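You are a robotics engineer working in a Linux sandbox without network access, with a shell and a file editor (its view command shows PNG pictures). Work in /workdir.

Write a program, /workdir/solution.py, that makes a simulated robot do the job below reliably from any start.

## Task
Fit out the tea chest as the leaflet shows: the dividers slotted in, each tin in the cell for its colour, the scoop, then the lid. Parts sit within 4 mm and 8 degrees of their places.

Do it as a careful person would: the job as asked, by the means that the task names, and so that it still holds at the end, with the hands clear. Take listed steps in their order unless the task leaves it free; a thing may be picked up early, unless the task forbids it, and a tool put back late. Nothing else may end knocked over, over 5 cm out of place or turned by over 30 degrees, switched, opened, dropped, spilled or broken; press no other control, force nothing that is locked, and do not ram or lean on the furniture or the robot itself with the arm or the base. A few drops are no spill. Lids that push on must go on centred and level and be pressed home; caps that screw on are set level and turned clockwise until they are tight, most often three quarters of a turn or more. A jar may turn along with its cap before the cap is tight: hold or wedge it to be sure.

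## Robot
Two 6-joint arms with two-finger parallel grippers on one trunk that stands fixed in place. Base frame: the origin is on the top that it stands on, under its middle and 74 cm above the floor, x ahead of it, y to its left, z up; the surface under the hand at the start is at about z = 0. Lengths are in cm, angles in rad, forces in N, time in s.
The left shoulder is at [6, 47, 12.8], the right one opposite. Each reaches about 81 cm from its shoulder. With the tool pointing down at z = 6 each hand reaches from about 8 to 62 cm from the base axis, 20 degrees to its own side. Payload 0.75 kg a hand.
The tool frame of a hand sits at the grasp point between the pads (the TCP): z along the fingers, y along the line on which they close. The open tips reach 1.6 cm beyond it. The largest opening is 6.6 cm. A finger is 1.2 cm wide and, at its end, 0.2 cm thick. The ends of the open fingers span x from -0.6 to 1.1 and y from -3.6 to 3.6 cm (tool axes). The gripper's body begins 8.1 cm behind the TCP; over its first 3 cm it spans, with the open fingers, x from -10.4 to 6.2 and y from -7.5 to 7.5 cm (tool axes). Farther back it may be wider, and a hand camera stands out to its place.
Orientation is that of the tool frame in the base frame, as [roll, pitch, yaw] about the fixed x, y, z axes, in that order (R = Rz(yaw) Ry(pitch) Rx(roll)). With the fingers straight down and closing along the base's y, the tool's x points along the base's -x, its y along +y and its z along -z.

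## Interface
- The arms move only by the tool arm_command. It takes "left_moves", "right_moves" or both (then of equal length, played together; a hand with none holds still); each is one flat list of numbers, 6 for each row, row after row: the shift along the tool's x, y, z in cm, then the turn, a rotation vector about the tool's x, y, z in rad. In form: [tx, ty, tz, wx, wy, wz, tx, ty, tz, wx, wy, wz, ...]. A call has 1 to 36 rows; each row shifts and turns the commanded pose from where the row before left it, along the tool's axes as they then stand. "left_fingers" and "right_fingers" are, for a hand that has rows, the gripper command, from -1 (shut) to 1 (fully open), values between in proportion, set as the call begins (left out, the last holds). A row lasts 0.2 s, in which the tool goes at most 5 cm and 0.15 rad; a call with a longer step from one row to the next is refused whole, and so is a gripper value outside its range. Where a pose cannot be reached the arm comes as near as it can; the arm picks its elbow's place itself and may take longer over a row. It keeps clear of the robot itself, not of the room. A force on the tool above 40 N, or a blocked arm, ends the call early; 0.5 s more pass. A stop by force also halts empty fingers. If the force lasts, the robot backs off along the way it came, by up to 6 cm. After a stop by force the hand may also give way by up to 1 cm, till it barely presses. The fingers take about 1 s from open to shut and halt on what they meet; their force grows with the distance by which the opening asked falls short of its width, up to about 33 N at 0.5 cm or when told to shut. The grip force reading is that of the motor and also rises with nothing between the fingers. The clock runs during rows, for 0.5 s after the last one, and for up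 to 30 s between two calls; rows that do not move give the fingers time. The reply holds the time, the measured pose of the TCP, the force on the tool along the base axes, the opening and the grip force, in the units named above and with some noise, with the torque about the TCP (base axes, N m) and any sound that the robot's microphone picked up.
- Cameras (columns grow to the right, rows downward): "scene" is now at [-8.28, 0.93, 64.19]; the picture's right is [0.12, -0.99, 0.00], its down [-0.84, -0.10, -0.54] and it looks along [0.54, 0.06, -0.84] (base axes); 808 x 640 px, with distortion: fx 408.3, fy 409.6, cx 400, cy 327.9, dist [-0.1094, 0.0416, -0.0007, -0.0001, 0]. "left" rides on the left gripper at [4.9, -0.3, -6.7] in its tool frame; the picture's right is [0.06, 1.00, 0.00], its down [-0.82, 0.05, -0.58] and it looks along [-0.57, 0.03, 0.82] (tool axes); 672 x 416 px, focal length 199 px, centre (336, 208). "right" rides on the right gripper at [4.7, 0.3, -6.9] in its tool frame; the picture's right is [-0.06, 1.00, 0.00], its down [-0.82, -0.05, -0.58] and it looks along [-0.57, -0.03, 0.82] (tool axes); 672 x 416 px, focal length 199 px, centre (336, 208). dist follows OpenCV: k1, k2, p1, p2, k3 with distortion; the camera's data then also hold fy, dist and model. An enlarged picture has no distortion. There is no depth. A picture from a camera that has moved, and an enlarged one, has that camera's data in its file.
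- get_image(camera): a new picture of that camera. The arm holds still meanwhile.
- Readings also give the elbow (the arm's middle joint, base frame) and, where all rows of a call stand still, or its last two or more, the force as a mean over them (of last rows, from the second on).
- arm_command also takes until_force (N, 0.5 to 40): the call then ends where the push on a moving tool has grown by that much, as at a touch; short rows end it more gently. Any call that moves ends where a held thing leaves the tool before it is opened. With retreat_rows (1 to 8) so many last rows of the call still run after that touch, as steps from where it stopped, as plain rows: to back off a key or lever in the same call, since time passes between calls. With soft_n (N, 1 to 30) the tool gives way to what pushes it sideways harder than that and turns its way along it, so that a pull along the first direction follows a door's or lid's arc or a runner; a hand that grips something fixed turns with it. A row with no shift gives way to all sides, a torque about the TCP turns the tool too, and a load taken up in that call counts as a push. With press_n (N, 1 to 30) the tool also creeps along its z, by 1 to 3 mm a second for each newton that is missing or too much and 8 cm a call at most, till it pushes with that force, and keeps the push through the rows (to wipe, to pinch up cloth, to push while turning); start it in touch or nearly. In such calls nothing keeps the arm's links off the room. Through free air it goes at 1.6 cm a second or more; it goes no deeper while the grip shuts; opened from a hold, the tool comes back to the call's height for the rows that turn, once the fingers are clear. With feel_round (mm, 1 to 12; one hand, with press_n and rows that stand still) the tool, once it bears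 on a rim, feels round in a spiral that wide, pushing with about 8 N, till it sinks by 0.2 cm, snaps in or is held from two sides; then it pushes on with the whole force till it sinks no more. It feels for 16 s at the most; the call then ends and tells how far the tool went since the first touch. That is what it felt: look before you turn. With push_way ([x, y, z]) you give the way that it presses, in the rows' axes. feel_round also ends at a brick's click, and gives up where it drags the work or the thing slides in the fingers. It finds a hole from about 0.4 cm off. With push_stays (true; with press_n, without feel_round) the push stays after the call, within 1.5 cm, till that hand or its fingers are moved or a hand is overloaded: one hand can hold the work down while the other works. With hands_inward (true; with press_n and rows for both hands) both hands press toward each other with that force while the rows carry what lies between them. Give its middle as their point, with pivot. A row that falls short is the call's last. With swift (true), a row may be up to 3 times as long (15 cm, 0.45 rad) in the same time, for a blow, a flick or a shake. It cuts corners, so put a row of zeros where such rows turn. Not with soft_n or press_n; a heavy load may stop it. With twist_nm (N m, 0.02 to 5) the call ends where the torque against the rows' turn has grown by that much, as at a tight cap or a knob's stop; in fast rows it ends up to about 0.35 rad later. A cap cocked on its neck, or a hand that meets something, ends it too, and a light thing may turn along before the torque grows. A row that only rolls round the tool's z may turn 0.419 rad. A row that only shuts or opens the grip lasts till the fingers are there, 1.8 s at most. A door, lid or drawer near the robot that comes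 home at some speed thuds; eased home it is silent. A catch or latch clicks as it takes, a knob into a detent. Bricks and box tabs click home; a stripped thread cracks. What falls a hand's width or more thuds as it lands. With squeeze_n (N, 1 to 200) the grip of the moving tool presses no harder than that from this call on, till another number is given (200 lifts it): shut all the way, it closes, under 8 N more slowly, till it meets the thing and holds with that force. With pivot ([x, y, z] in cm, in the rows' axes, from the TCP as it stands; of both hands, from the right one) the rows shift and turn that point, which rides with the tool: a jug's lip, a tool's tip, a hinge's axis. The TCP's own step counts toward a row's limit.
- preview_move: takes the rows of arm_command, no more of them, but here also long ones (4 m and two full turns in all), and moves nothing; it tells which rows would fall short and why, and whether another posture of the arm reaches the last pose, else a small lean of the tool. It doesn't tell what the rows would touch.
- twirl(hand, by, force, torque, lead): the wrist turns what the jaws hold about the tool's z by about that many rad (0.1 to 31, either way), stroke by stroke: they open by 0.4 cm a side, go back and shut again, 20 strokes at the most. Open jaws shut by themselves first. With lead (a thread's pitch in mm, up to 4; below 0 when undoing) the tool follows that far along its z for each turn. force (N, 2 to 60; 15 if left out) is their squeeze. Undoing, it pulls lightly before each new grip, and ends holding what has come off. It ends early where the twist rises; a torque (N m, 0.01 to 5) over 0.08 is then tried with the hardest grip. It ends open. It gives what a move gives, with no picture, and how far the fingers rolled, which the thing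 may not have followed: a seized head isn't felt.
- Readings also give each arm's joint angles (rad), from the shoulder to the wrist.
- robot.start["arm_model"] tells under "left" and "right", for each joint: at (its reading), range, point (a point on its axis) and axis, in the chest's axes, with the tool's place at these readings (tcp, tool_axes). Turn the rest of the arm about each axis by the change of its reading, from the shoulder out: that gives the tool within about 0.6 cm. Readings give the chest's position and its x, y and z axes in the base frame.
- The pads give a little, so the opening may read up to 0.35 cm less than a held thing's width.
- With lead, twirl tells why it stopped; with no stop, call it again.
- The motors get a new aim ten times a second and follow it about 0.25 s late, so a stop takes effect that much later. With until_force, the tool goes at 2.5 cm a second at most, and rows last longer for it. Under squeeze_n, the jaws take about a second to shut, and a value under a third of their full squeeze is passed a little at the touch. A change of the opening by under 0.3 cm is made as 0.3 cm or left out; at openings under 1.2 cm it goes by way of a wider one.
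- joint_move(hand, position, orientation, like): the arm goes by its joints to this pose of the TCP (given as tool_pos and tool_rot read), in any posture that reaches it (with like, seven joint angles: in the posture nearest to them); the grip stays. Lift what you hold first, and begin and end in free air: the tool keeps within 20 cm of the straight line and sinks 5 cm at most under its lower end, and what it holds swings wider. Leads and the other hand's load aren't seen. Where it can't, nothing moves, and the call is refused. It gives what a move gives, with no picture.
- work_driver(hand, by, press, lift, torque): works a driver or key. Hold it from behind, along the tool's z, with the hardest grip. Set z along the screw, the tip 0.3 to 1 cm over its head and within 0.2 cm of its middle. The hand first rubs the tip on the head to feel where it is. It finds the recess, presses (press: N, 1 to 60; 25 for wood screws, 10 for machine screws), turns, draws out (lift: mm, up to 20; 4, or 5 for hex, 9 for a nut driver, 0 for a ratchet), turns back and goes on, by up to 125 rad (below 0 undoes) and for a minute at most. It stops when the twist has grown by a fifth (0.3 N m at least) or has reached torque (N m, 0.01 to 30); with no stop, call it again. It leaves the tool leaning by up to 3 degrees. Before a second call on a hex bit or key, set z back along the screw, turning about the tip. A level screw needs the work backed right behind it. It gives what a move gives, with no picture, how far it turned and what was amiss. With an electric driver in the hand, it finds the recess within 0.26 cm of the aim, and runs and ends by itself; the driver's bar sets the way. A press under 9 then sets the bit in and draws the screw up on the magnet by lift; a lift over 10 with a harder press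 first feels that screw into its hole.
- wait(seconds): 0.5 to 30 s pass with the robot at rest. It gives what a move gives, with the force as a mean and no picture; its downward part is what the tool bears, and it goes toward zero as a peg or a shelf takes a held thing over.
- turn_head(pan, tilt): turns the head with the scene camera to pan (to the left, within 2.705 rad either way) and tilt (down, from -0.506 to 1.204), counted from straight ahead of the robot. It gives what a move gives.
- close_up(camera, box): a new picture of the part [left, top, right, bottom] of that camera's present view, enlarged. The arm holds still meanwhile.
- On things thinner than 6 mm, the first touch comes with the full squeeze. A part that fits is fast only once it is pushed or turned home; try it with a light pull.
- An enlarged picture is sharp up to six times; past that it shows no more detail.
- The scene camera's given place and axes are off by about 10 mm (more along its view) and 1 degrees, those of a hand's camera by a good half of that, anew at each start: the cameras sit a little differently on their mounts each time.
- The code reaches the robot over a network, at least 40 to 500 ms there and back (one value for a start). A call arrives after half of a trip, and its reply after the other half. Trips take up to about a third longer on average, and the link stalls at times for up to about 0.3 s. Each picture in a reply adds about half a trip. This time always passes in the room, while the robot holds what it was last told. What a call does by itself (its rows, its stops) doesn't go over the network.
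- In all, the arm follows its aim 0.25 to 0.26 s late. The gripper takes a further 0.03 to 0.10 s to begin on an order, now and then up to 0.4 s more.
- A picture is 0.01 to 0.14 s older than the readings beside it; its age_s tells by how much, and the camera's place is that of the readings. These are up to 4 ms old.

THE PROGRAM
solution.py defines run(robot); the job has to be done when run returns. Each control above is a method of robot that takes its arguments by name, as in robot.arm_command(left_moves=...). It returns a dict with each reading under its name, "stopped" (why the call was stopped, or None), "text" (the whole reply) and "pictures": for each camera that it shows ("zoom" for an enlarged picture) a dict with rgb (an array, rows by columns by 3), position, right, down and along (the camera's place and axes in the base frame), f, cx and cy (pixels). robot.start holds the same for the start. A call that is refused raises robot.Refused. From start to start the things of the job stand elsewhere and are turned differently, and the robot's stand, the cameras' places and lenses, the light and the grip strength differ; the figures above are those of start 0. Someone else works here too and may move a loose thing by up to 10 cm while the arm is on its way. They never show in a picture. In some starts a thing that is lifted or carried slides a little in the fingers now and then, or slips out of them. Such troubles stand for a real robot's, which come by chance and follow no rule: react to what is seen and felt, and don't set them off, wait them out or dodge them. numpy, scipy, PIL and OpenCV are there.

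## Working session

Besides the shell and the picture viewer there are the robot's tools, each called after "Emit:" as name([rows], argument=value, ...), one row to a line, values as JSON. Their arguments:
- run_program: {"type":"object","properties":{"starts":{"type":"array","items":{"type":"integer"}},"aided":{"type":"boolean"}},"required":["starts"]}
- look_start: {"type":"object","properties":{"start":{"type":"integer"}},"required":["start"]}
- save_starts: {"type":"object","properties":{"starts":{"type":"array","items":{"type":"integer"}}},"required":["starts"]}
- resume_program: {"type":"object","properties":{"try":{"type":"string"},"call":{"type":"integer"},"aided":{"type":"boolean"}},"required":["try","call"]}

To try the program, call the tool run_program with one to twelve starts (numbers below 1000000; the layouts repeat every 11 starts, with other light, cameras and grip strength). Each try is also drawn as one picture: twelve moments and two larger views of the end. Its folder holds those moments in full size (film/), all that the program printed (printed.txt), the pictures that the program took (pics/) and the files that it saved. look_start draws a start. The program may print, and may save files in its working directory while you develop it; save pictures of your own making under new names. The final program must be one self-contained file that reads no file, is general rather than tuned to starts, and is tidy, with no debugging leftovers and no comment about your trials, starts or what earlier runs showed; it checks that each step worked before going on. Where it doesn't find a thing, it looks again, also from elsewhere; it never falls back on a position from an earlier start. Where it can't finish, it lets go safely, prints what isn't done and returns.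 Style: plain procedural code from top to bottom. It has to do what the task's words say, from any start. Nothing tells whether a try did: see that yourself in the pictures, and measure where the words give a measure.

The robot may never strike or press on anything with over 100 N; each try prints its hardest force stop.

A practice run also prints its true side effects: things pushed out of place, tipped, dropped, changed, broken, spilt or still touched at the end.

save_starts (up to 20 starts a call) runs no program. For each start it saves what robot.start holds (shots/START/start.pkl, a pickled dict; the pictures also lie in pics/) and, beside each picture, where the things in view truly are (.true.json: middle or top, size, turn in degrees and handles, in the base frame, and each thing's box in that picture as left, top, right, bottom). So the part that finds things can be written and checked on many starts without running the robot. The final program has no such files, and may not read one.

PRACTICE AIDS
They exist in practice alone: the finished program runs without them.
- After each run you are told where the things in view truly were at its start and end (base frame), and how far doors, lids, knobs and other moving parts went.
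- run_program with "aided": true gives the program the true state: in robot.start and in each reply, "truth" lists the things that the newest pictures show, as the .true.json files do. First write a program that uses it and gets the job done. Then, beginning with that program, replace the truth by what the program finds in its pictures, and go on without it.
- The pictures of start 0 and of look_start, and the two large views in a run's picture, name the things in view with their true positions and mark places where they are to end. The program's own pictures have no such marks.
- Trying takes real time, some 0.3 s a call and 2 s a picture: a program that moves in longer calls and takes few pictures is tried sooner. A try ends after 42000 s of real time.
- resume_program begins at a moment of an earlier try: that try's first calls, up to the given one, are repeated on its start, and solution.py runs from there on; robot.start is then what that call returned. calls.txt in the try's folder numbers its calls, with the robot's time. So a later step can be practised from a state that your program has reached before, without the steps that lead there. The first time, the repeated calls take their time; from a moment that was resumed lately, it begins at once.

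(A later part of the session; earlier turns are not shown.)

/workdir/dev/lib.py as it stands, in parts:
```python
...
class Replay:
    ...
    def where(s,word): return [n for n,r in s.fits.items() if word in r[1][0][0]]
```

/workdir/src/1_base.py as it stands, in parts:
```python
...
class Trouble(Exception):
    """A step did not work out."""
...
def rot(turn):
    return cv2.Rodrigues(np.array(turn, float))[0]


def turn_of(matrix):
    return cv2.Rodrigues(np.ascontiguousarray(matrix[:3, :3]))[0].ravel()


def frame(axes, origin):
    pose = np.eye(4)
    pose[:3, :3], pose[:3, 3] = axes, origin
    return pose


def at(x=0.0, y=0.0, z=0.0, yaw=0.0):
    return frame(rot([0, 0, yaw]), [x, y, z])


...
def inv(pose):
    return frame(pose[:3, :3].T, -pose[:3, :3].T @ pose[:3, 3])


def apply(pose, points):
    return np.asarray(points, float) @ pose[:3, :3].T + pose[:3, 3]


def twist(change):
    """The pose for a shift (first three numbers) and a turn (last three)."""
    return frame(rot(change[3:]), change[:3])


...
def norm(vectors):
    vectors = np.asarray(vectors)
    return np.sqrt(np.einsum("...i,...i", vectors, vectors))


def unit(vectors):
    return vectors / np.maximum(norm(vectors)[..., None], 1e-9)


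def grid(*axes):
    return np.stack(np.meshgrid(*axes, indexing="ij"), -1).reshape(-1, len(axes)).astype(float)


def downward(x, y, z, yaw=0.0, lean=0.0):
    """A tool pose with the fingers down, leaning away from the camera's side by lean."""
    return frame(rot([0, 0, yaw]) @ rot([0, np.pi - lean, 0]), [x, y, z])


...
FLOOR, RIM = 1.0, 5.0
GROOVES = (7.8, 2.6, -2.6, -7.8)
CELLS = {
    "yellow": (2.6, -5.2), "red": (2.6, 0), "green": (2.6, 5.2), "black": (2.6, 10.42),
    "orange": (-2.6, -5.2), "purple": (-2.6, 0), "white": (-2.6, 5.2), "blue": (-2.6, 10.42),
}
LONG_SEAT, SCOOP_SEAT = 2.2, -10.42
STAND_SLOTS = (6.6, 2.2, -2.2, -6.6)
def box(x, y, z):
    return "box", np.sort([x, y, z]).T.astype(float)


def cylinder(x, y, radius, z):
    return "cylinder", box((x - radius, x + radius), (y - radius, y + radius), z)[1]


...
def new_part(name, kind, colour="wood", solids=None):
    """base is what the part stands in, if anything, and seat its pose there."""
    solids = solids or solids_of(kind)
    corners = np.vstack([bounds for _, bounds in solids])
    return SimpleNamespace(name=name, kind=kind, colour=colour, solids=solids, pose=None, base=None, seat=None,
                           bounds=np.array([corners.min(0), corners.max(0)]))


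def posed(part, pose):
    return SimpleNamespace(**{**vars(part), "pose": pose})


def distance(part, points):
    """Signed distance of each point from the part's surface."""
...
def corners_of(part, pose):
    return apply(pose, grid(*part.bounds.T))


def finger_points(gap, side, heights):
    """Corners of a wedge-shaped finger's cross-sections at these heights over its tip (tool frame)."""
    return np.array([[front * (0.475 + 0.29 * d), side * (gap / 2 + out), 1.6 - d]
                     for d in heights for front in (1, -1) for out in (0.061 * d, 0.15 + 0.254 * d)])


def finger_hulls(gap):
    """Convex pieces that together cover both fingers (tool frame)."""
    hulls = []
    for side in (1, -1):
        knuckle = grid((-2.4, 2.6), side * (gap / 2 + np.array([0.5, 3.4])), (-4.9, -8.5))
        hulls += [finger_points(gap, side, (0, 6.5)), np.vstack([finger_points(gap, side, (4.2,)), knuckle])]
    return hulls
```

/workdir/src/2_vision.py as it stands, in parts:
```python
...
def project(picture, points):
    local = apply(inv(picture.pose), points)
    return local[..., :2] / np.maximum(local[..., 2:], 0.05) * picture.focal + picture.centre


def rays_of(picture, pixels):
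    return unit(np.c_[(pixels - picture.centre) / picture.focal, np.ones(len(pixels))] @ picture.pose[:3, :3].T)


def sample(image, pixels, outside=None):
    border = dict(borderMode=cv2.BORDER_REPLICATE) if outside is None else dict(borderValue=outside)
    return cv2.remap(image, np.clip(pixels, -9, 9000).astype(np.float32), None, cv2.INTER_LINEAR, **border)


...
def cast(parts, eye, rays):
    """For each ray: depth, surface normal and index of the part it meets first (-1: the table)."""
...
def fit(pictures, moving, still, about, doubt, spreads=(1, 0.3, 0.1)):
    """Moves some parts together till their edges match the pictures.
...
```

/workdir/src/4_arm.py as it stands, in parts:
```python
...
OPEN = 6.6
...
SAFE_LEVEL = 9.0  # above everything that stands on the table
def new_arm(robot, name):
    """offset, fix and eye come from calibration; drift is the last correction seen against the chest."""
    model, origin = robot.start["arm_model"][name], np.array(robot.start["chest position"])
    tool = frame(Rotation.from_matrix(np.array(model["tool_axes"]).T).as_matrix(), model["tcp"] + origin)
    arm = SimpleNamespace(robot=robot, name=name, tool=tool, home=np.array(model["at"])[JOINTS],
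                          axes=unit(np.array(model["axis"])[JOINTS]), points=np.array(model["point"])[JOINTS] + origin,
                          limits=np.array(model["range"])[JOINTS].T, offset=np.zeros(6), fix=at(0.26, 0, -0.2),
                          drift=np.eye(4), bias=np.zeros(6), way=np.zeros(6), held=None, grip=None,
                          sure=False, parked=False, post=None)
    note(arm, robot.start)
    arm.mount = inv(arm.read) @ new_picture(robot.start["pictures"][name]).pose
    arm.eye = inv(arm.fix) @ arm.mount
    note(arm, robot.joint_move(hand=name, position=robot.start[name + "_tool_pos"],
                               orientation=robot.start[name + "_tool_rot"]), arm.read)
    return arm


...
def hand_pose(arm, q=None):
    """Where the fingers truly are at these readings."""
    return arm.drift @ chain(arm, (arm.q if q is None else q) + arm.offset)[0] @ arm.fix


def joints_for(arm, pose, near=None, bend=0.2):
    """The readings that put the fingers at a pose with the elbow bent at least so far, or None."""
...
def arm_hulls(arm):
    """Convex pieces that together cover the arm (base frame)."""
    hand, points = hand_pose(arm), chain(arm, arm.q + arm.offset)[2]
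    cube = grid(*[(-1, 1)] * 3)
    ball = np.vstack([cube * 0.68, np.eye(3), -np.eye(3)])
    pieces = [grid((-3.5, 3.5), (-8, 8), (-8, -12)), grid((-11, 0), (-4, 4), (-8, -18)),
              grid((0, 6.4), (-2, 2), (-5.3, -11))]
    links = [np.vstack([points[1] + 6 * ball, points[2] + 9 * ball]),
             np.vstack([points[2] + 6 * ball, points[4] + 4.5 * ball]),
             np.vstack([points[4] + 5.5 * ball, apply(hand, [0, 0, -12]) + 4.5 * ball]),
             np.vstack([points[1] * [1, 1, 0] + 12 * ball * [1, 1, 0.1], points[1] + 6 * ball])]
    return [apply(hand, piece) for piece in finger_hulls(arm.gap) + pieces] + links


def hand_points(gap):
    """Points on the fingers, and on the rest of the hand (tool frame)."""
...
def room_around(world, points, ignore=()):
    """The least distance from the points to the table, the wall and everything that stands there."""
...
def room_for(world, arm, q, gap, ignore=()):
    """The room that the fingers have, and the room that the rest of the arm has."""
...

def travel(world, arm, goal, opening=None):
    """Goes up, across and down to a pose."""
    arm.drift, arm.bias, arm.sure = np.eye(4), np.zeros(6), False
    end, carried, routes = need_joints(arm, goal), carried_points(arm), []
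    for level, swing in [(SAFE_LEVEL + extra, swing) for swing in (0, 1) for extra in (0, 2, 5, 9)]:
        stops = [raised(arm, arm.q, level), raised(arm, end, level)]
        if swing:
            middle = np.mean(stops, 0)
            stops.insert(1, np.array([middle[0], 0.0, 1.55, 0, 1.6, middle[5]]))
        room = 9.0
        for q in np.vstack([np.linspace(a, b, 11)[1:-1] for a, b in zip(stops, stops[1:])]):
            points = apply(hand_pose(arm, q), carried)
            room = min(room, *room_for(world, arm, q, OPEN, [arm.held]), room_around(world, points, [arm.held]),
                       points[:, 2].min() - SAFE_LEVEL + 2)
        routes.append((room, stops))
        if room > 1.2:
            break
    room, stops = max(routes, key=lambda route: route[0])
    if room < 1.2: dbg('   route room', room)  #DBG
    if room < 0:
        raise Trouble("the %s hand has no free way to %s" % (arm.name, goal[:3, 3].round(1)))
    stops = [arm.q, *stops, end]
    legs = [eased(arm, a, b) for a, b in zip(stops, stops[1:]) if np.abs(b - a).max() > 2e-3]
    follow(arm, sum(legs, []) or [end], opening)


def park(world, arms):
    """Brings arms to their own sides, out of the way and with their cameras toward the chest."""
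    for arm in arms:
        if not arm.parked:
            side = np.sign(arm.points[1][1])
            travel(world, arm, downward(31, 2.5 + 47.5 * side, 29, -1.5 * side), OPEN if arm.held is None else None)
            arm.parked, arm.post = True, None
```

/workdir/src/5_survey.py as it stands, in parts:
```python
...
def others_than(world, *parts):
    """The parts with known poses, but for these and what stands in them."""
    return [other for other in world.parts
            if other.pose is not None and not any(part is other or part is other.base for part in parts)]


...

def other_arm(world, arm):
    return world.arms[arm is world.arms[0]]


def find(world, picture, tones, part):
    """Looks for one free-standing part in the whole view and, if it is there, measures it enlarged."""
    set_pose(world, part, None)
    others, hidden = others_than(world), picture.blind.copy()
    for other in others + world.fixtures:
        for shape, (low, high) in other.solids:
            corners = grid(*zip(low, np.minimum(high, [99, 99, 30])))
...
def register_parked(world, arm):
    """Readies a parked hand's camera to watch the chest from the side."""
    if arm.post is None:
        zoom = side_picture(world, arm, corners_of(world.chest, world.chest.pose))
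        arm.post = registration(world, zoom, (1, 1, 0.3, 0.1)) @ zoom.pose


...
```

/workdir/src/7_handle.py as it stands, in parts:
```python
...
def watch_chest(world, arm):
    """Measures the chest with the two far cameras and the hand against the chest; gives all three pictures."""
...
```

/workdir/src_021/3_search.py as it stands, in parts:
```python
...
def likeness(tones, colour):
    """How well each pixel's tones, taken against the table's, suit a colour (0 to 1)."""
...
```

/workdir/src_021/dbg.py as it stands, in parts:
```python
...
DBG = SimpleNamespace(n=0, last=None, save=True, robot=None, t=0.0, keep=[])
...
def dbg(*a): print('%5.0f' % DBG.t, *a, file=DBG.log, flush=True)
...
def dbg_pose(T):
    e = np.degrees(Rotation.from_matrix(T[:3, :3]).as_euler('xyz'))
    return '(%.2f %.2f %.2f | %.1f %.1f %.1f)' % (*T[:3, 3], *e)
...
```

```bash
cd /workdir && cp -r src src_022 && python3 - <<'E'
import re
def sub(f,a,b,n=1):
    s=open('src/'+f).read(); assert s.count(a)>=1,(f,a); open('src/'+f,'w').write(s.replace(a,b) if n==0 else s.replace(a,b,n))
# ---- base
sub('1_base.py','''    """base is what the part stands in, if anything, and seat its pose there."""''',
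'''    """base is what the part stands in, if anything, and seat its pose there; askew: it lies on other things."""''')
sub('1_base.py','''                           bounds=np.array([corners.min(0), corners.max(0)]))''','''                           askew=False, was=None, bounds=np.array([corners.min(0), corners.max(0)]))''')
sub('1_base.py','''def finger_points(gap''','''def middle_of(part, pose):
    """The pose of the part's middle."""
    return pose @ at(*part.bounds.mean(0))


def surface_of(part, spacing):
    """Evenly spread points on the part's surface, and the normals there (its own frame)."""
    part, counts = posed(part, at()), np.ceil(np.ptp(part.bounds, axis=0) / spacing / 2) + 1
    points = part.bounds.mean(0) + spacing * grid(*[np.arange(-count, count) + 0.5 for count in counts])
    points = points[np.abs(distance(part, points) - 0.01) < spacing / 2]
    gaps = distance(part, points)
    normals = unit(np.stack([distance(part, points + 0.01 * way) - gaps for way in np.eye(3)], 1))
    return points - normals * gaps[:, None], normals


def levelled(part, pose):
    """The nearest pose in which the part lies flat on the table."""
    up = pose[2, :3] * (np.abs(pose[2, :3]) == np.abs(pose[2, :3]).max())
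    if part.kind == "tin" and abs(pose[2, 2]) < 0.7:
        up = pose[2, :3] * [1, 1, 0]
    middle, up = middle_of(part, pose)[:3, 3], unit(up)
    height = 2.21 if part.kind == "tin" and up[2] == 0 else np.abs(up) @ np.ptp(part.bounds, axis=0) / 2
    tilt = np.cross(pose[:3, :3] @ up, [0, 0, 1])
    axes = rot(unit(tilt) * np.arcsin(norm(tilt))) @ pose[:3, :3]
    return frame(axes, [*middle[:2], height]) @ inv(middle_of(part, at()))


def finger_points(gap''')
open('src/1_base.py','a').write('''

def hand_shapes(gap):
    """Convex pieces that together cover a whole hand (tool frame)."""
    body = [grid((-3.5, 3.5), (-8, 8), (-8, -12)), grid((-11, 0), (-4, 4), (-8, -18)), grid((0, 6.4), (-2, 2), (-5.3, -11))]
    return finger_hulls(gap) + body


def hand_part(gap):
    """A hand as something to keep clear of."""
    pieces = [finger_points(gap, side, (height, height + 1.4)) for side in (1, -1) for height in (0, 1.4, 2.8)]
    pieces += hand_shapes(gap)[1:2] + hand_shapes(gap)[3:]
    solids = [box(*zip(piece.min(0), piece.max(0))) for piece in pieces]
    return new_part("hand", "hand", "black", solids + [cylinder(0, 0, 5, (-26, -8.1))])
''')
# ---- arm
sub('4_arm.py','''    pieces = [grid((-3.5, 3.5), (-8, 8), (-8, -12)), grid((-11, 0), (-4, 4), (-8, -18)),
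              grid((0, 6.4), (-2, 2), (-5.3, -11))]
''','')
sub('4_arm.py','for piece in finger_hulls(arm.gap) + pieces]','for piece in hand_shapes(arm.gap)]')
sub('4_arm.py','held=None, grip=None,','held=None, grip=None, width=0.0,')
sub('4_arm.py','''def travel(world, arm, goal, opening=None):
    """Goes up, across and down to a pose."""
    arm.drift, arm.bias, arm.sure = np.eye(4), np.zeros(6), False
''','''def other_arm(world, arm):
    return world.arms[arm is world.arms[0]]


def travel(world, arm, goal, opening=None):
    """Goes up, across and down to a pose."""
    other = other_arm(world, arm)
    world = SimpleNamespace(parts=world.parts, fixtures=world.fixtures + [posed(hand_part(other.gap), hand_pose(other))])
    arm.drift, arm.bias, arm.sure = np.eye(4), np.zeros(6), False
''')
sub('5_survey.py','''def other_arm(world, arm):
    return world.arms[arm is world.arms[0]]


''','')
E
cat > src/6_plan.py <<'E'
# ---------------------------------------------------------------- choosing hand and grasp

# For each kind of part: its width between the fingers, their opening to take it and to let it go,
# and the turns about its upright that leave it the same.
WIDTH = {"short": 0.4, "long": 0.4, "tin": 4.4, "scoop": 1.3, "lid": 2.36}
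TAKE = {"short": 2.6, "long": 3.0, "tin": 6.2, "scoop": 3.4, "lid": 5.0}
LEAVE = {"short": 1.8, "long": 1.8, "tin": 5.1, "scoop": 2.0, "lid": 4.5}
TURNS = {"short": (0, np.pi), "long": (0,), "tin": np.arange(24) * np.pi / 12, "scoop": (0,), "lid": (0, np.pi)}
RISE = {"short": 6, "long": 6, "tin": 8, "scoop": 8, "lid": 4}  # the hand's way up from the part's seat


def new_grasp(hold, width, opening, cost=0.0, turn=0.0, press=0.0):
    """hold is the hand's pose in the part's frame; press is how far beyond it the hand aims."""
    return SimpleNamespace(hold=hold, width=width, opening=opening, cost=cost, turn=turn, press=press)


def holds_for(part):
    """Poses of the hand in which it can seat the part, each with a cost for its lean."""
    spots = {"short": [(-0.95, 1.9, 0), (-2.7, 1.9, 0)], "tin": [(0, 4.3, 0)],
             "long": [(x, 1.9, yaw) for x in (-LONG_SEAT, 5.2 - LONG_SEAT) for yaw in (0, np.pi)],
             "scoop": [(-2.1, 0.6, yaw) for yaw in (0, np.pi)],
             "lid": [(0, 3.6, yaw) for yaw in np.arange(12) * np.pi / 12]}[part.kind]
    best = 0.17 if part.kind == "short" else 0
    holds = [(4 * (lean - best) ** 2 + 0.3 * abs(x) * (part.kind == "short"), downward(x, 0, z, yaw, lean) @ at(z=-1.6))
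             for x, z, yaw in spots for lean in (0, 0.17, -0.17, 0.33, -0.33, 0.45, 0.56)]
    return sorted(holds, key=lambda option: option[0])


def turned(part, hold, *openings):
    """All grasps that come to the same as this hold; the first opening is the best."""
    return [new_grasp(at(yaw=turn) @ hold, WIDTH[part.kind], opening, index, turn)
            for index, opening in enumerate(openings) for turn in TURNS[part.kind]]


def rescue_grasps(part):
    """Grasps from all round, near the part's ends, that serve to hand a fallen part over."""
    ends = {"short": (-3.8, 3.8), "long": (-8, -3.8, 3.8, 8)}.get(part.kind, ())
    lines = [((x, 0, 1.7), way, width, depth) for x in ends
             for way, width, depth in (((0, 1, 0), 0.4, 0.1), ((0, 0, 1), 3.4, 0.7), ((0, 0, 1), 3.4, 0))]
    if part.kind == "tin":
        lines = [((0, 0, z), at(yaw=yaw)[:3, 0], 4.4, 0.8) for z in (1.6, 3.1) for yaw in np.arange(12) * np.pi / 12]
    if part.kind == "scoop":
        lines = [((2.65, 0, 1), (0, 1, 0), 3.3, 0.4), ((2.65, 0, 1), (0, 0, 1), 1.9, 0.6)]
    grasps, palm = [], grid((-2.5, 0, 2.5), (0,), (-5, -7, -9))
    for middle, way, width, depth in lines:
        for angle, side in grid(np.arange(16) * np.pi / 8, (1, -1)):
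            along = rot(angle * np.array(way)) @ ([1, 0, 0] if way[2] else [0, 0, 1])
            hold = frame(np.c_[side * np.cross(way, along), side * np.array(way), along], middle) @ at(z=depth - 1.6)
            if distance(posed(part, at()), apply(hold, palm)).min() > 1:
                grasps += [new_grasp(hold, width, width + more, (more < 1) + (depth == 0), press=0.45 * (depth == 0))
                           for more in (1.8, 0.9)]
    return grasps


def backed_off(hand, by):
    """A pose of the hand further up, by the way that keeps a part between the fingers."""
    return at(*by * unit([0, 0, 1] - hand[2, 1] * hand[:3, 1])) @ hand


def strain(q):
    return 0.06 * q[5] ** 2 + 0.2 * q[3] ** 2 + 4 * max(q[4] - 1.9, 0)


def posture_cost(arm, pose, rise):
    """How awkward the arm is at a pose and on the way up from it; also its joint angles there."""
    q = joints_for(arm, pose, bend=0.5) if pose[2, 2] < -0.6 else None
    above = None if q is None else joints_for(arm, backed_off(pose, rise), q, 0.36)
    if above is None:
        return np.inf, q
    return 4 * max(1 - above[2], 0) ** 2 + strain(q), q


def easiest(world, arm, part, pose, grasps, rise, count=1):
    """The few grasps that cost least with the part at a pose, each with its cost."""
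    options, best = [(*posture_cost(arm, pose @ grasp.hold, rise), grasp) for grasp in grasps], []
    for cost, q, grasp in sorted(options, key=lambda option: option[0] + option[2].cost):
        if cost + grasp.cost >= (best[-1][0] if len(best) == count else np.inf):
            break
        fingers, body = room_for(world, arm, q, grasp.opening, [part])
        above = joints_for(arm, backed_off(hand_pose(arm, q), 9), q)
        if above is not None:
            body = min(body, room_for(world, arm, above, grasp.opening, [part])[1])
        if fingers > 0.03 and body > 0.4:
            cost += grasp.cost + 3 * max(0.6 - fingers, 0) + 0.5 * max(2.5 - body, 0)
            best = sorted(best + [(cost, grasp)], key=lambda option: option[0])[:count]
    return best


def choose(world, part, start, goal):
    """The easiest way for one hand to move the part between two poses, or None."""
    tight = LEAVE[part.kind] + 0.2
    openings = (tight,) if part.base is world.chest else (TAKE[part.kind], tight)[:1 + part.askew]
    best = SimpleNamespace(cost=np.inf)
    for arm in world.arms:
        for cost, hold in holds_for(part):
            if cost >= best.cost:
                break
            for leaving, leave in easiest(world, arm, part, goal, turned(part, hold, LEAVE[part.kind]), RISE[part.kind]):
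                grasps = turned(part, hold, *openings) if cost + leaving < best.cost else []
                for taking, take in easiest(world, arm, part, start, grasps, 4.5):
                    if cost + leaving + taking < best.cost:
                        best = SimpleNamespace(cost=cost + leaving + taking, picker=arm, placer=arm, grasp=take,
                                               turn=at(yaw=leave.turn - take.turn))
    return best if best.cost < np.inf else None


def meeting_pose(world, part, holds):
    """A pose of the part in the air in which the left and the right hand can both take these holds."""
    left, right = (hold[:3, 2] for hold in holds)
    across, up = unit(right - left), -unit(left + right)
    centred = frame([np.cross(across, up), across, up], [0, 0, 0]) @ at(*-np.mean(holds, 0)[:3, 3])
    steps = grid((0, -1, 1), (0, -1, 1), (0, 1), (0, -1, 1), (0, -1, 1, -2, 2), (0, -1, 1, -2, 2))
    for step in steps[np.argsort(norm(steps), kind="stable")][:400]:
        pose = twist([28, 0, 17, 0, 0, 0] + step * [7, 8, 6, 0.25, 0.35, 0.4]) @ centred
        for arm, hold in zip(world.arms, holds):
            q = joints_for(arm, pose @ hold, bend=0.7)
            if q is None or q[4] < 0.5 or strain(q) > 1 or joints_for(arm, pose @ hold @ at(z=-9), q) is None:
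                break
            if min(room_for(world, arm, q, OPEN, [part])) < 2.5 or corners_of(part, pose)[:, 2].min() < SAFE_LEVEL:
                break
        else:
            return pose
    return None


def choose_handover(world, part, start, goal):
    """A way for one hand to pick the part up as it lies and for the other to take it on from there, or None."""
    pairs, rescues = [], rescue_grasps(part)
    for picker, placer in (world.arms, world.arms[::-1]):
        picks = easiest(world, picker, part, start, rescues, 4.5, 8)
        for cost, hold in holds_for(part) if picks else ():
            for leaving, leave in easiest(world, placer, part, goal, turned(part, hold, LEAVE[part.kind]), RISE[part.kind]):
                for take in turned(part, hold, TAKE[part.kind]):
                    for picking, grasp in picks:
                        angle = np.arccos(np.clip(grasp.hold[:3, 2] @ take.hold[:3, 2], -1, 1))
                        if 1.1 < angle < 2.5:
                            pairs.append(SimpleNamespace(cost=cost + leaving + picking + (angle - 1.7) ** 2, picker=picker,
                                                         placer=placer, grasp=grasp, take=take,
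                                                         turn=at(yaw=leave.turn - take.turn)))
    points, tries = surface_of(hand_part(TAKE[part.kind]), 1.0)[0], 0
    for move in sorted(pairs, key=lambda pair: pair.cost):
        gaps = distance(posed(hand_part(move.grasp.opening), move.grasp.hold), apply(move.take.hold, points))
        if (gaps > np.clip(0.8 - 0.3 * points[:, 2], 0.8, 3)).all() and tries < 12:
            holds = [move.grasp.hold if arm is move.picker else move.take.hold for arm in world.arms]
            move.meeting, tries = meeting_pose(world, part, holds), tries + 1
            if move.meeting is not None:
                return move
    return None


def free_spots(world, part, lie):
    """Places on the table with room for the part, lying this way up."""
    points = apply(lie, grid(*[np.linspace(low, high, 7) for low, high in part.bounds.T])) * [1, 1, 0] + [0, 0, 2.5]
    places = grid((14, 19, 24, 30, 36, 42), (0, -6, 6, -12, 12, -24, 24, -36, 36), (0,), (0, np.pi / 2))
    return [at(*place) @ lie for place in sorted(places, key=lambda place: abs(place[1]) > 12)
            if room_around(world, apply(at(*place), points), [part]) > 2.4]


def plan(world, part, seat):
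    """The next move of the part toward its seat in the chest: direct, or to where the other hand reaches."""
    for arm in world.arms:
        arm.drift, arm.sure = np.eye(4), False
    goal = world.chest.pose @ seat
    stops = [(base, spot) for base, spot in seats_for(world, part) if base is world.chest and part.kind == "short"]
    stops += [(None, spot) for spot in free_spots(world, part, at()) if part.kind not in ("short", "long")]
    for method in (choose, choose_handover):
        moves = []
        for base, spot in [(world.chest, seat)] + stops:
            middle = spot if base is None else base.pose @ spot
            if spot is not seat and norm((middle - part.pose)[:3, 3]) < 1:
                continue
            first = method(world, part, part.pose, middle)
            second = first and (spot is seat or choose(world, part, middle, goal))
            if second:
                first.base, first.spot = base, spot @ first.turn
                if spot is seat:
                    return first
                moves.append((first.cost + second.cost, first))
            if len(moves) == 3 or method is choose and not can_take(world, part):
                break
        if moves:
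            return min(moves, key=lambda option: option[0])[1]
    raise Trouble("no hand can take the %s to its place" % part.name)


def can_take(world, part):
    """Whether a hand can grasp the part, as it lies, in a way that lets it seat the part."""
    return any(easiest(world, arm, part, part.pose, turned(part, hold, LEAVE[part.kind] + 0.2), 4.5)
               for _, hold in holds_for(part) for arm in world.arms)
E
cat > src/5c_fallen.py <<'E'
# ---------------------------------------------------------------- finding a part in any pose

FINE = 0.2
FLAT = Rotation.create_group("O").as_matrix()  # the ways in which a box lies flat
# Turns that leave a part's outline much the same.
LOOK_ALIKES = {"short": [(0, 0, 0), (np.pi, 0, 0)], "long": np.pi * np.eye(4, 3, -1), "tin": [(0, 0, 0)], "lid": [(0, 0, 0)],
               "scoop": np.pi * np.vstack([np.eye(4, 3, -1), [(0.5, 0, 0), (-0.5, 0, 0)]])}


def seats_for(world, part):
    """The free seats that the part fits: what it would stand in, and its pose there."""
    seats = {"short": [(world.chest, at(0, y, FLOOR)) for y in GROOVES] + [(world.stand, at(0, y, 1.2)) for y in STAND_SLOTS],
             "long": [(world.chest, at(0, LONG_SEAT, FLOOR, np.pi / 2)), (world.rest, at(-0.25, 0, 1.2))],
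             "tin": [(world.chest, at(*cell, FLOOR)) for cell in CELLS.values()],
             "scoop": [(world.chest, at(0, SCOOP_SEAT, FLOOR))], "lid": [(world.chest, at(0, 0, RIM))]}[part.kind]
    taken = [other for other in world.parts if other is not part and other.kind == part.kind]
    return [(base, seat) for base, seat in seats if base.pose is not None
            and not any(other.base is base and norm((other.seat - seat)[:3, 3]) < 1 for other in taken)]


def evidence_for(world, view, part):
    """How much each pixel speaks for (1) or against (-1) the part, and how far off the known things are."""
    picture, eye = view.picture, view.picture.pose[:3, 3]
    rays = rays_of(picture, grid(*map(np.arange, picture.blind.shape))[:, ::-1])
    depth, _, owner = cast(others_than(world, part) + world.fixtures, eye, rays)
    depth, bare = depth.reshape(picture.blind.shape), owner.reshape(picture.blind.shape) < 0
    match = likeness(view.tones, part.colour)
    if view.usual and world.before is not None:
        change = cv2.GaussianBlur(picture.tones - world.before.tones, (0, 0), 0.7)
        change = norm(change - np.median(change, axis=(0, 1)))
        changed = np.clip(change / (3 * np.median(change) + 0.02) - 0.6, 0, 1)
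        covered = cast([posed(part, part.was)] if part.was is not None else [], eye, rays)[0].reshape(depth.shape) < depth
        value = np.where(covered, match * np.maximum(bare, 1 - changed), changed * (0.35 + 0.65 * match))
    else:
        value = np.where(bare, match, 0.5 * match)
    return ((2 * value - 1) * (1 - picture.blind)).astype(np.float32), depth.astype(np.float32)


def silhouette_scores(picture, evidence, depth, surface, turns, middles):
    """For many poses of a part's middle: the evidence within its outline, about 1 for a plain match."""
    eye, points = picture.pose[:3, 3], surface[0] @ turns.transpose(0, 2, 1) + middles[:, None]
    facing = np.maximum(np.einsum("nij,ni->nj", turns, unit(eye - middles)) @ surface[1].T, 0)
    pixels = project(picture, points)
    seen = norm(points - eye) < sample(depth, pixels) + 0.5
    return 4 * (facing * seen * sample(evidence, pixels, 0)).mean(1)


def likely_poses(world, picture, evidence, depth, part, surface):
    """Distinct poses, best first, in which the part would rest on the known things and fill the evidence."""
    rng, size, eye = np.random.default_rng(world.tries), np.ptp(part.bounds, axis=0), picture.pose[:3, 3]
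    xs, ys, sky = np.arange(-6, 72, FINE), np.arange(-60, 75, FINE), np.array([30, 0, 3e4])
    rays = unit(grid(xs, ys, (0,)) - sky)
    heights = sky[2] + rays[:, 2] * cast(others_than(world, part) + world.fixtures, sky, rays)[0]
    heights = heights.reshape(len(xs), len(ys)).astype(np.float32)
    rows, columns = np.nonzero(cv2.blur(evidence, (3, 3)) > 0.2)
    spots = eye + rays_of(picture, np.c_[columns, rows]) * (depth[rows, columns] - rng.uniform(0, 4, len(rows)))[:, None]
    spots = spots[(np.abs(spots - [33, 7, 0]) < [39, 67, 12]).all(1)]
    if len(spots) < 10:
        return []
    middles = rng.choice(spots, 6000) + rng.normal(size=(6000, 3)) * size.max() / 6
    turns = np.vstack([Rotation.from_rotvec(rng.uniform(0, 7, (3000, 1)) * [0, 0, 1]).as_matrix() @ rng.choice(FLAT, 3000),
                       Rotation.from_quat(rng.normal(size=(3000, 4))).as_matrix()])
    for spread in np.geomspace(1, 0.12, 8):
        core = (surface[0] - 0.15 * surface[1]) @ turns.transpose(0, 2, 1) + middles[:, None]
        middles[:, 2] += (sample(heights, (core[..., 1::-1] - [ys[0], xs[0]]) / FINE, 50) - core[..., 2]).max(1) + 0.15
        flat = (np.abs(turns[:, 2]).max(1) > 0.9999) | (part.kind == "tin") & (np.abs(turns[:, 2, 2]) < 0.01)
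        scores = silhouette_scores(picture, evidence, depth, surface, turns, middles) * (1 + 0.08 * flat - 0.01 * middles[:, 2])
        shapes = np.c_[middles, (turns * size / 2 @ turns.transpose(0, 2, 1)).reshape(-1, 9)]
        order, best = np.argsort(-scores), []
        while len(order) and len(best) < 25:
            best.append(order[0])
            order = order[norm(shapes[order] - shapes[order[0]]) > 0.8]
        poses = [frame(turns[i], middles[i]) @ inv(middle_of(part, at())) for i in best]
        changes = rng.normal(size=(len(best), 80, 6)) * spread * np.repeat([1, 4 / size.max()], 3)
        changes[:, :30, 3:5] = changes[:, 0] = 0
        turns = Rotation.from_rotvec(changes[..., 3:].reshape(-1, 3)).as_matrix() @ np.repeat(turns[best], 80, 0)
        middles = (middles[best, None] + changes[..., :3]).reshape(-1, 3)
    return poses


def ring_contrast(world, picture, tin, height):
    """How plainly a picture shows the gold ring that runs round a tin's top at about this height."""
    eye = picture.pose[:3, 3]
    facing = np.arctan2(*apply(inv(tin.pose), eye)[1::-1])
    angles, heights = grid(facing + np.linspace(-1, 1, 15), height + np.linspace(-0.65, 0.65, 27)).T
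    points = apply(tin.pose, np.c_[2.21 * np.cos(angles), 2.21 * np.sin(angles), heights]).reshape(15, 27, 3)
    pixels = project(picture, points)
    seen = cast([tin] + others_than(world), eye, unit(points[:, 13] - eye))[2] == 0
    tones = sample(picture.tones, pixels)[seen & (sample(picture.blind, pixels, 1)[:, 13] == 0)]
    ridge = ((tones[:, 5:-5] - tones[:, 10:]) * (tones[:, 5:-5] - tones[:, :-10])).sum(2)
    return np.percentile(np.sqrt(np.maximum(ridge, 0)), 30, axis=0).max() if len(tones) > 4 else 0.0


def top_up(world, pictures, tin):
    """The tin's pose with its top at the end that the ring shows, and with its y level."""
    rings = [sum(ring_contrast(world, picture, tin, height) for picture in pictures) for height in (4.6, 1.6)]
    dbg('  rings', np.array(rings), 'axis', tin.pose[:3, 2])  #DBG
    axis = tin.pose[:3, 2] * (1 if rings[0] + 0.15 * tin.pose[2, 2] ** 3 > rings[1] else -1)
    level = unit(np.cross([1e-4, 0, 1], axis))
    return frame(np.c_[np.cross(level, axis), level, axis], middle_of(tin, tin.pose)[:3, 3]) @ inv(middle_of(tin, at()))


def near_chest(world, part):
    return (np.abs(apply(inv(world.chest.pose), middle_of(part, part.pose)[:3, 3])[:2]) < [9, 17]).all()


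def look_closely(world, part):
    """Pictures of a part at the chest from a hand over it and from the far cameras."""
    x, y, z = middle_of(part, part.pose)[:3, 3]
    for height, turn, side in grid((9, 13), (0, 0.7, 1.4), (1, -1) if y > 0 else (-1, 1)):
        arm, pose = world.arms[int(side < 0)], downward(x + 1, y, z + height, -side * turn)
        q = joints_for(arm, pose, bend=0.5)
        if q is not None and room_around(world, apply(pose, np.vstack(hand_points(OPEN))), ()) > 3.5:
            travel(world, arm, pose, OPEN)
            register_parked(world, other_arm(world, arm))
            pictures = watch_chest(world, arm)
            park(world, [arm])
            return pictures
    return []


def lying_doubt(part, pose, reach):
    """The axes and the doubt for fitting a part that may lie at any slant."""
    turn = reach * np.minimum(1.5 / norm(np.ptp(part.bounds, axis=0) * (1 - np.eye(3))), 0.35)
    return middle_of(part, pose), np.r_[reach, reach, reach, turn * [1, 1, part.kind != "tin"]]


def in_seat(part, pose, seat, slack):
    """Whether a pose is as good as that of a seat."""
    shift = (middle_of(part, pose) - middle_of(part, seat))[:3, 3] * [1, 1, 0.5 if part.kind == "scoop" else 1]
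    turn = min(norm(turn_of(inv(pose) @ seat @ at(yaw=yaw))) for yaw in TURNS[part.kind])
    return norm(shift) < slack and (pose[2, 2] > 0.99 if part.kind == "tin" else turn < 0.12)


def weigh(world, part, guesses, pictures, outline_score):
    """Fits each guess to the pictures; gives the best one's score, match and pose."""
    others, results, points = others_than(world, part), [], surface_of(part, 1.0 if part.kind == "lid" else 0.4)[0]
    seats = [base.pose @ seat for base, seat in seats_for(world, part)]
    for guess in guesses:
        for turn in LOOK_ALIKES[part.kind]:
            pose = middle_of(part, guess) @ twist([0, 0, 0, *turn]) @ inv(middle_of(part, at()))
            about, doubt = lying_doubt(part, pose, 0.35)
            flat = in_seat(part, levelled(part, pose), pose, 0.3) or norm((levelled(part, pose) - pose).ravel()) < 0.3
            if flat:
                pose = levelled(part, pose)
                about, doubt = at(*about[:3, 3]), np.array([0.4, 0.4, 0.1, 0.003, 0.003, 0.08])
            motion, quality = fit(pictures, [posed(part, pose)], others, about, doubt, (1, 0.3))
            pose = motion @ pose
            settled = flat or any(in_seat(part, pose, seat, 0.4) for seat in seats)
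            sunk = max(-room_around(world, apply(pose, points), [part]) - 0.3, 0)
            results.append(((quality + 0.1 * settled - sunk) * max(outline_score(pose), 0.03) ** 0.5, quality, pose))
            dbg('   guess', dbg_pose(middle_of(part, pose)), 'q %.2f sil %.2f sunk %.2f' % (quality, outline_score(pose), sunk), flat, settled)  #DBG
    return max(results, key=lambda result: result[0])


def search(world, view, part):
    """Looks for a part that may have fallen anywhere, at any slant; sets its pose if it is found."""
    evidence, depth = evidence_for(world, view, part)
    points, normals = surface_of(part, 0.8 if part.kind == "lid" else 0.4)
    surface, seats = (points - part.bounds.mean(0), normals), seats_for(world, part)

    def outline_score(pose):
        middle = middle_of(part, pose)[None]
        return silhouette_scores(view.picture, evidence, depth, surface, middle[:, :3, :3], middle[:, :3, 3])[0]

    guesses = likely_poses(world, view.picture, evidence, depth, part, surface)[:7]
    guesses = sorted(guesses + [base.pose @ seat for base, seat in seats], key=outline_score, reverse=True)
    dbg_case(world, view, part, evidence, guesses, outline_score)  #DBG
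    if not guesses or outline_score(guesses[0]) < 0.06:
        return
    guesses = [pose for pose in guesses if outline_score(pose) > 0.5 * outline_score(guesses[0])
               and norm((middle_of(part, pose) - middle_of(part, guesses[0]))[:3, 3]) < 8]
    part.pose = guesses[0]
    try:
        pictures = look_closely(world, part) if near_chest(world, part) and view.usual else []
    finally:
        part.pose = None
    pictures = pictures or [view.zoom(np.vstack([corners_of(part, pose) for pose in guesses]))]
    _, quality, pose = weigh(world, part, guesses, pictures, outline_score)
    dbg_case_end(world, pictures, posed(part, pose), quality)  #DBG
    if quality < 0.3:
        return
    part.pose = top_up(world, pictures, posed(part, pose)) if part.kind == "tin" else pose
    flat = levelled(part, part.pose)
    part.askew = norm((corners_of(part, flat) - corners_of(part, part.pose))).max() > 0.5
    part.pose = part.pose if part.askew else flat
    for base, seat in seats:
        if in_seat(part, part.pose, base.pose @ seat, 0.42 + 0.04 * world.tries):
            part.base, part.seat, part.pose, part.askew = base, seat, base.pose @ seat, False
    dbg('SEARCHED', part.name, dbg_pose(middle_of(part, part.pose)), 'askew' * bool(part.askew), part.base and part.base.name)  #DBG
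E
```

```text
(no output)
```

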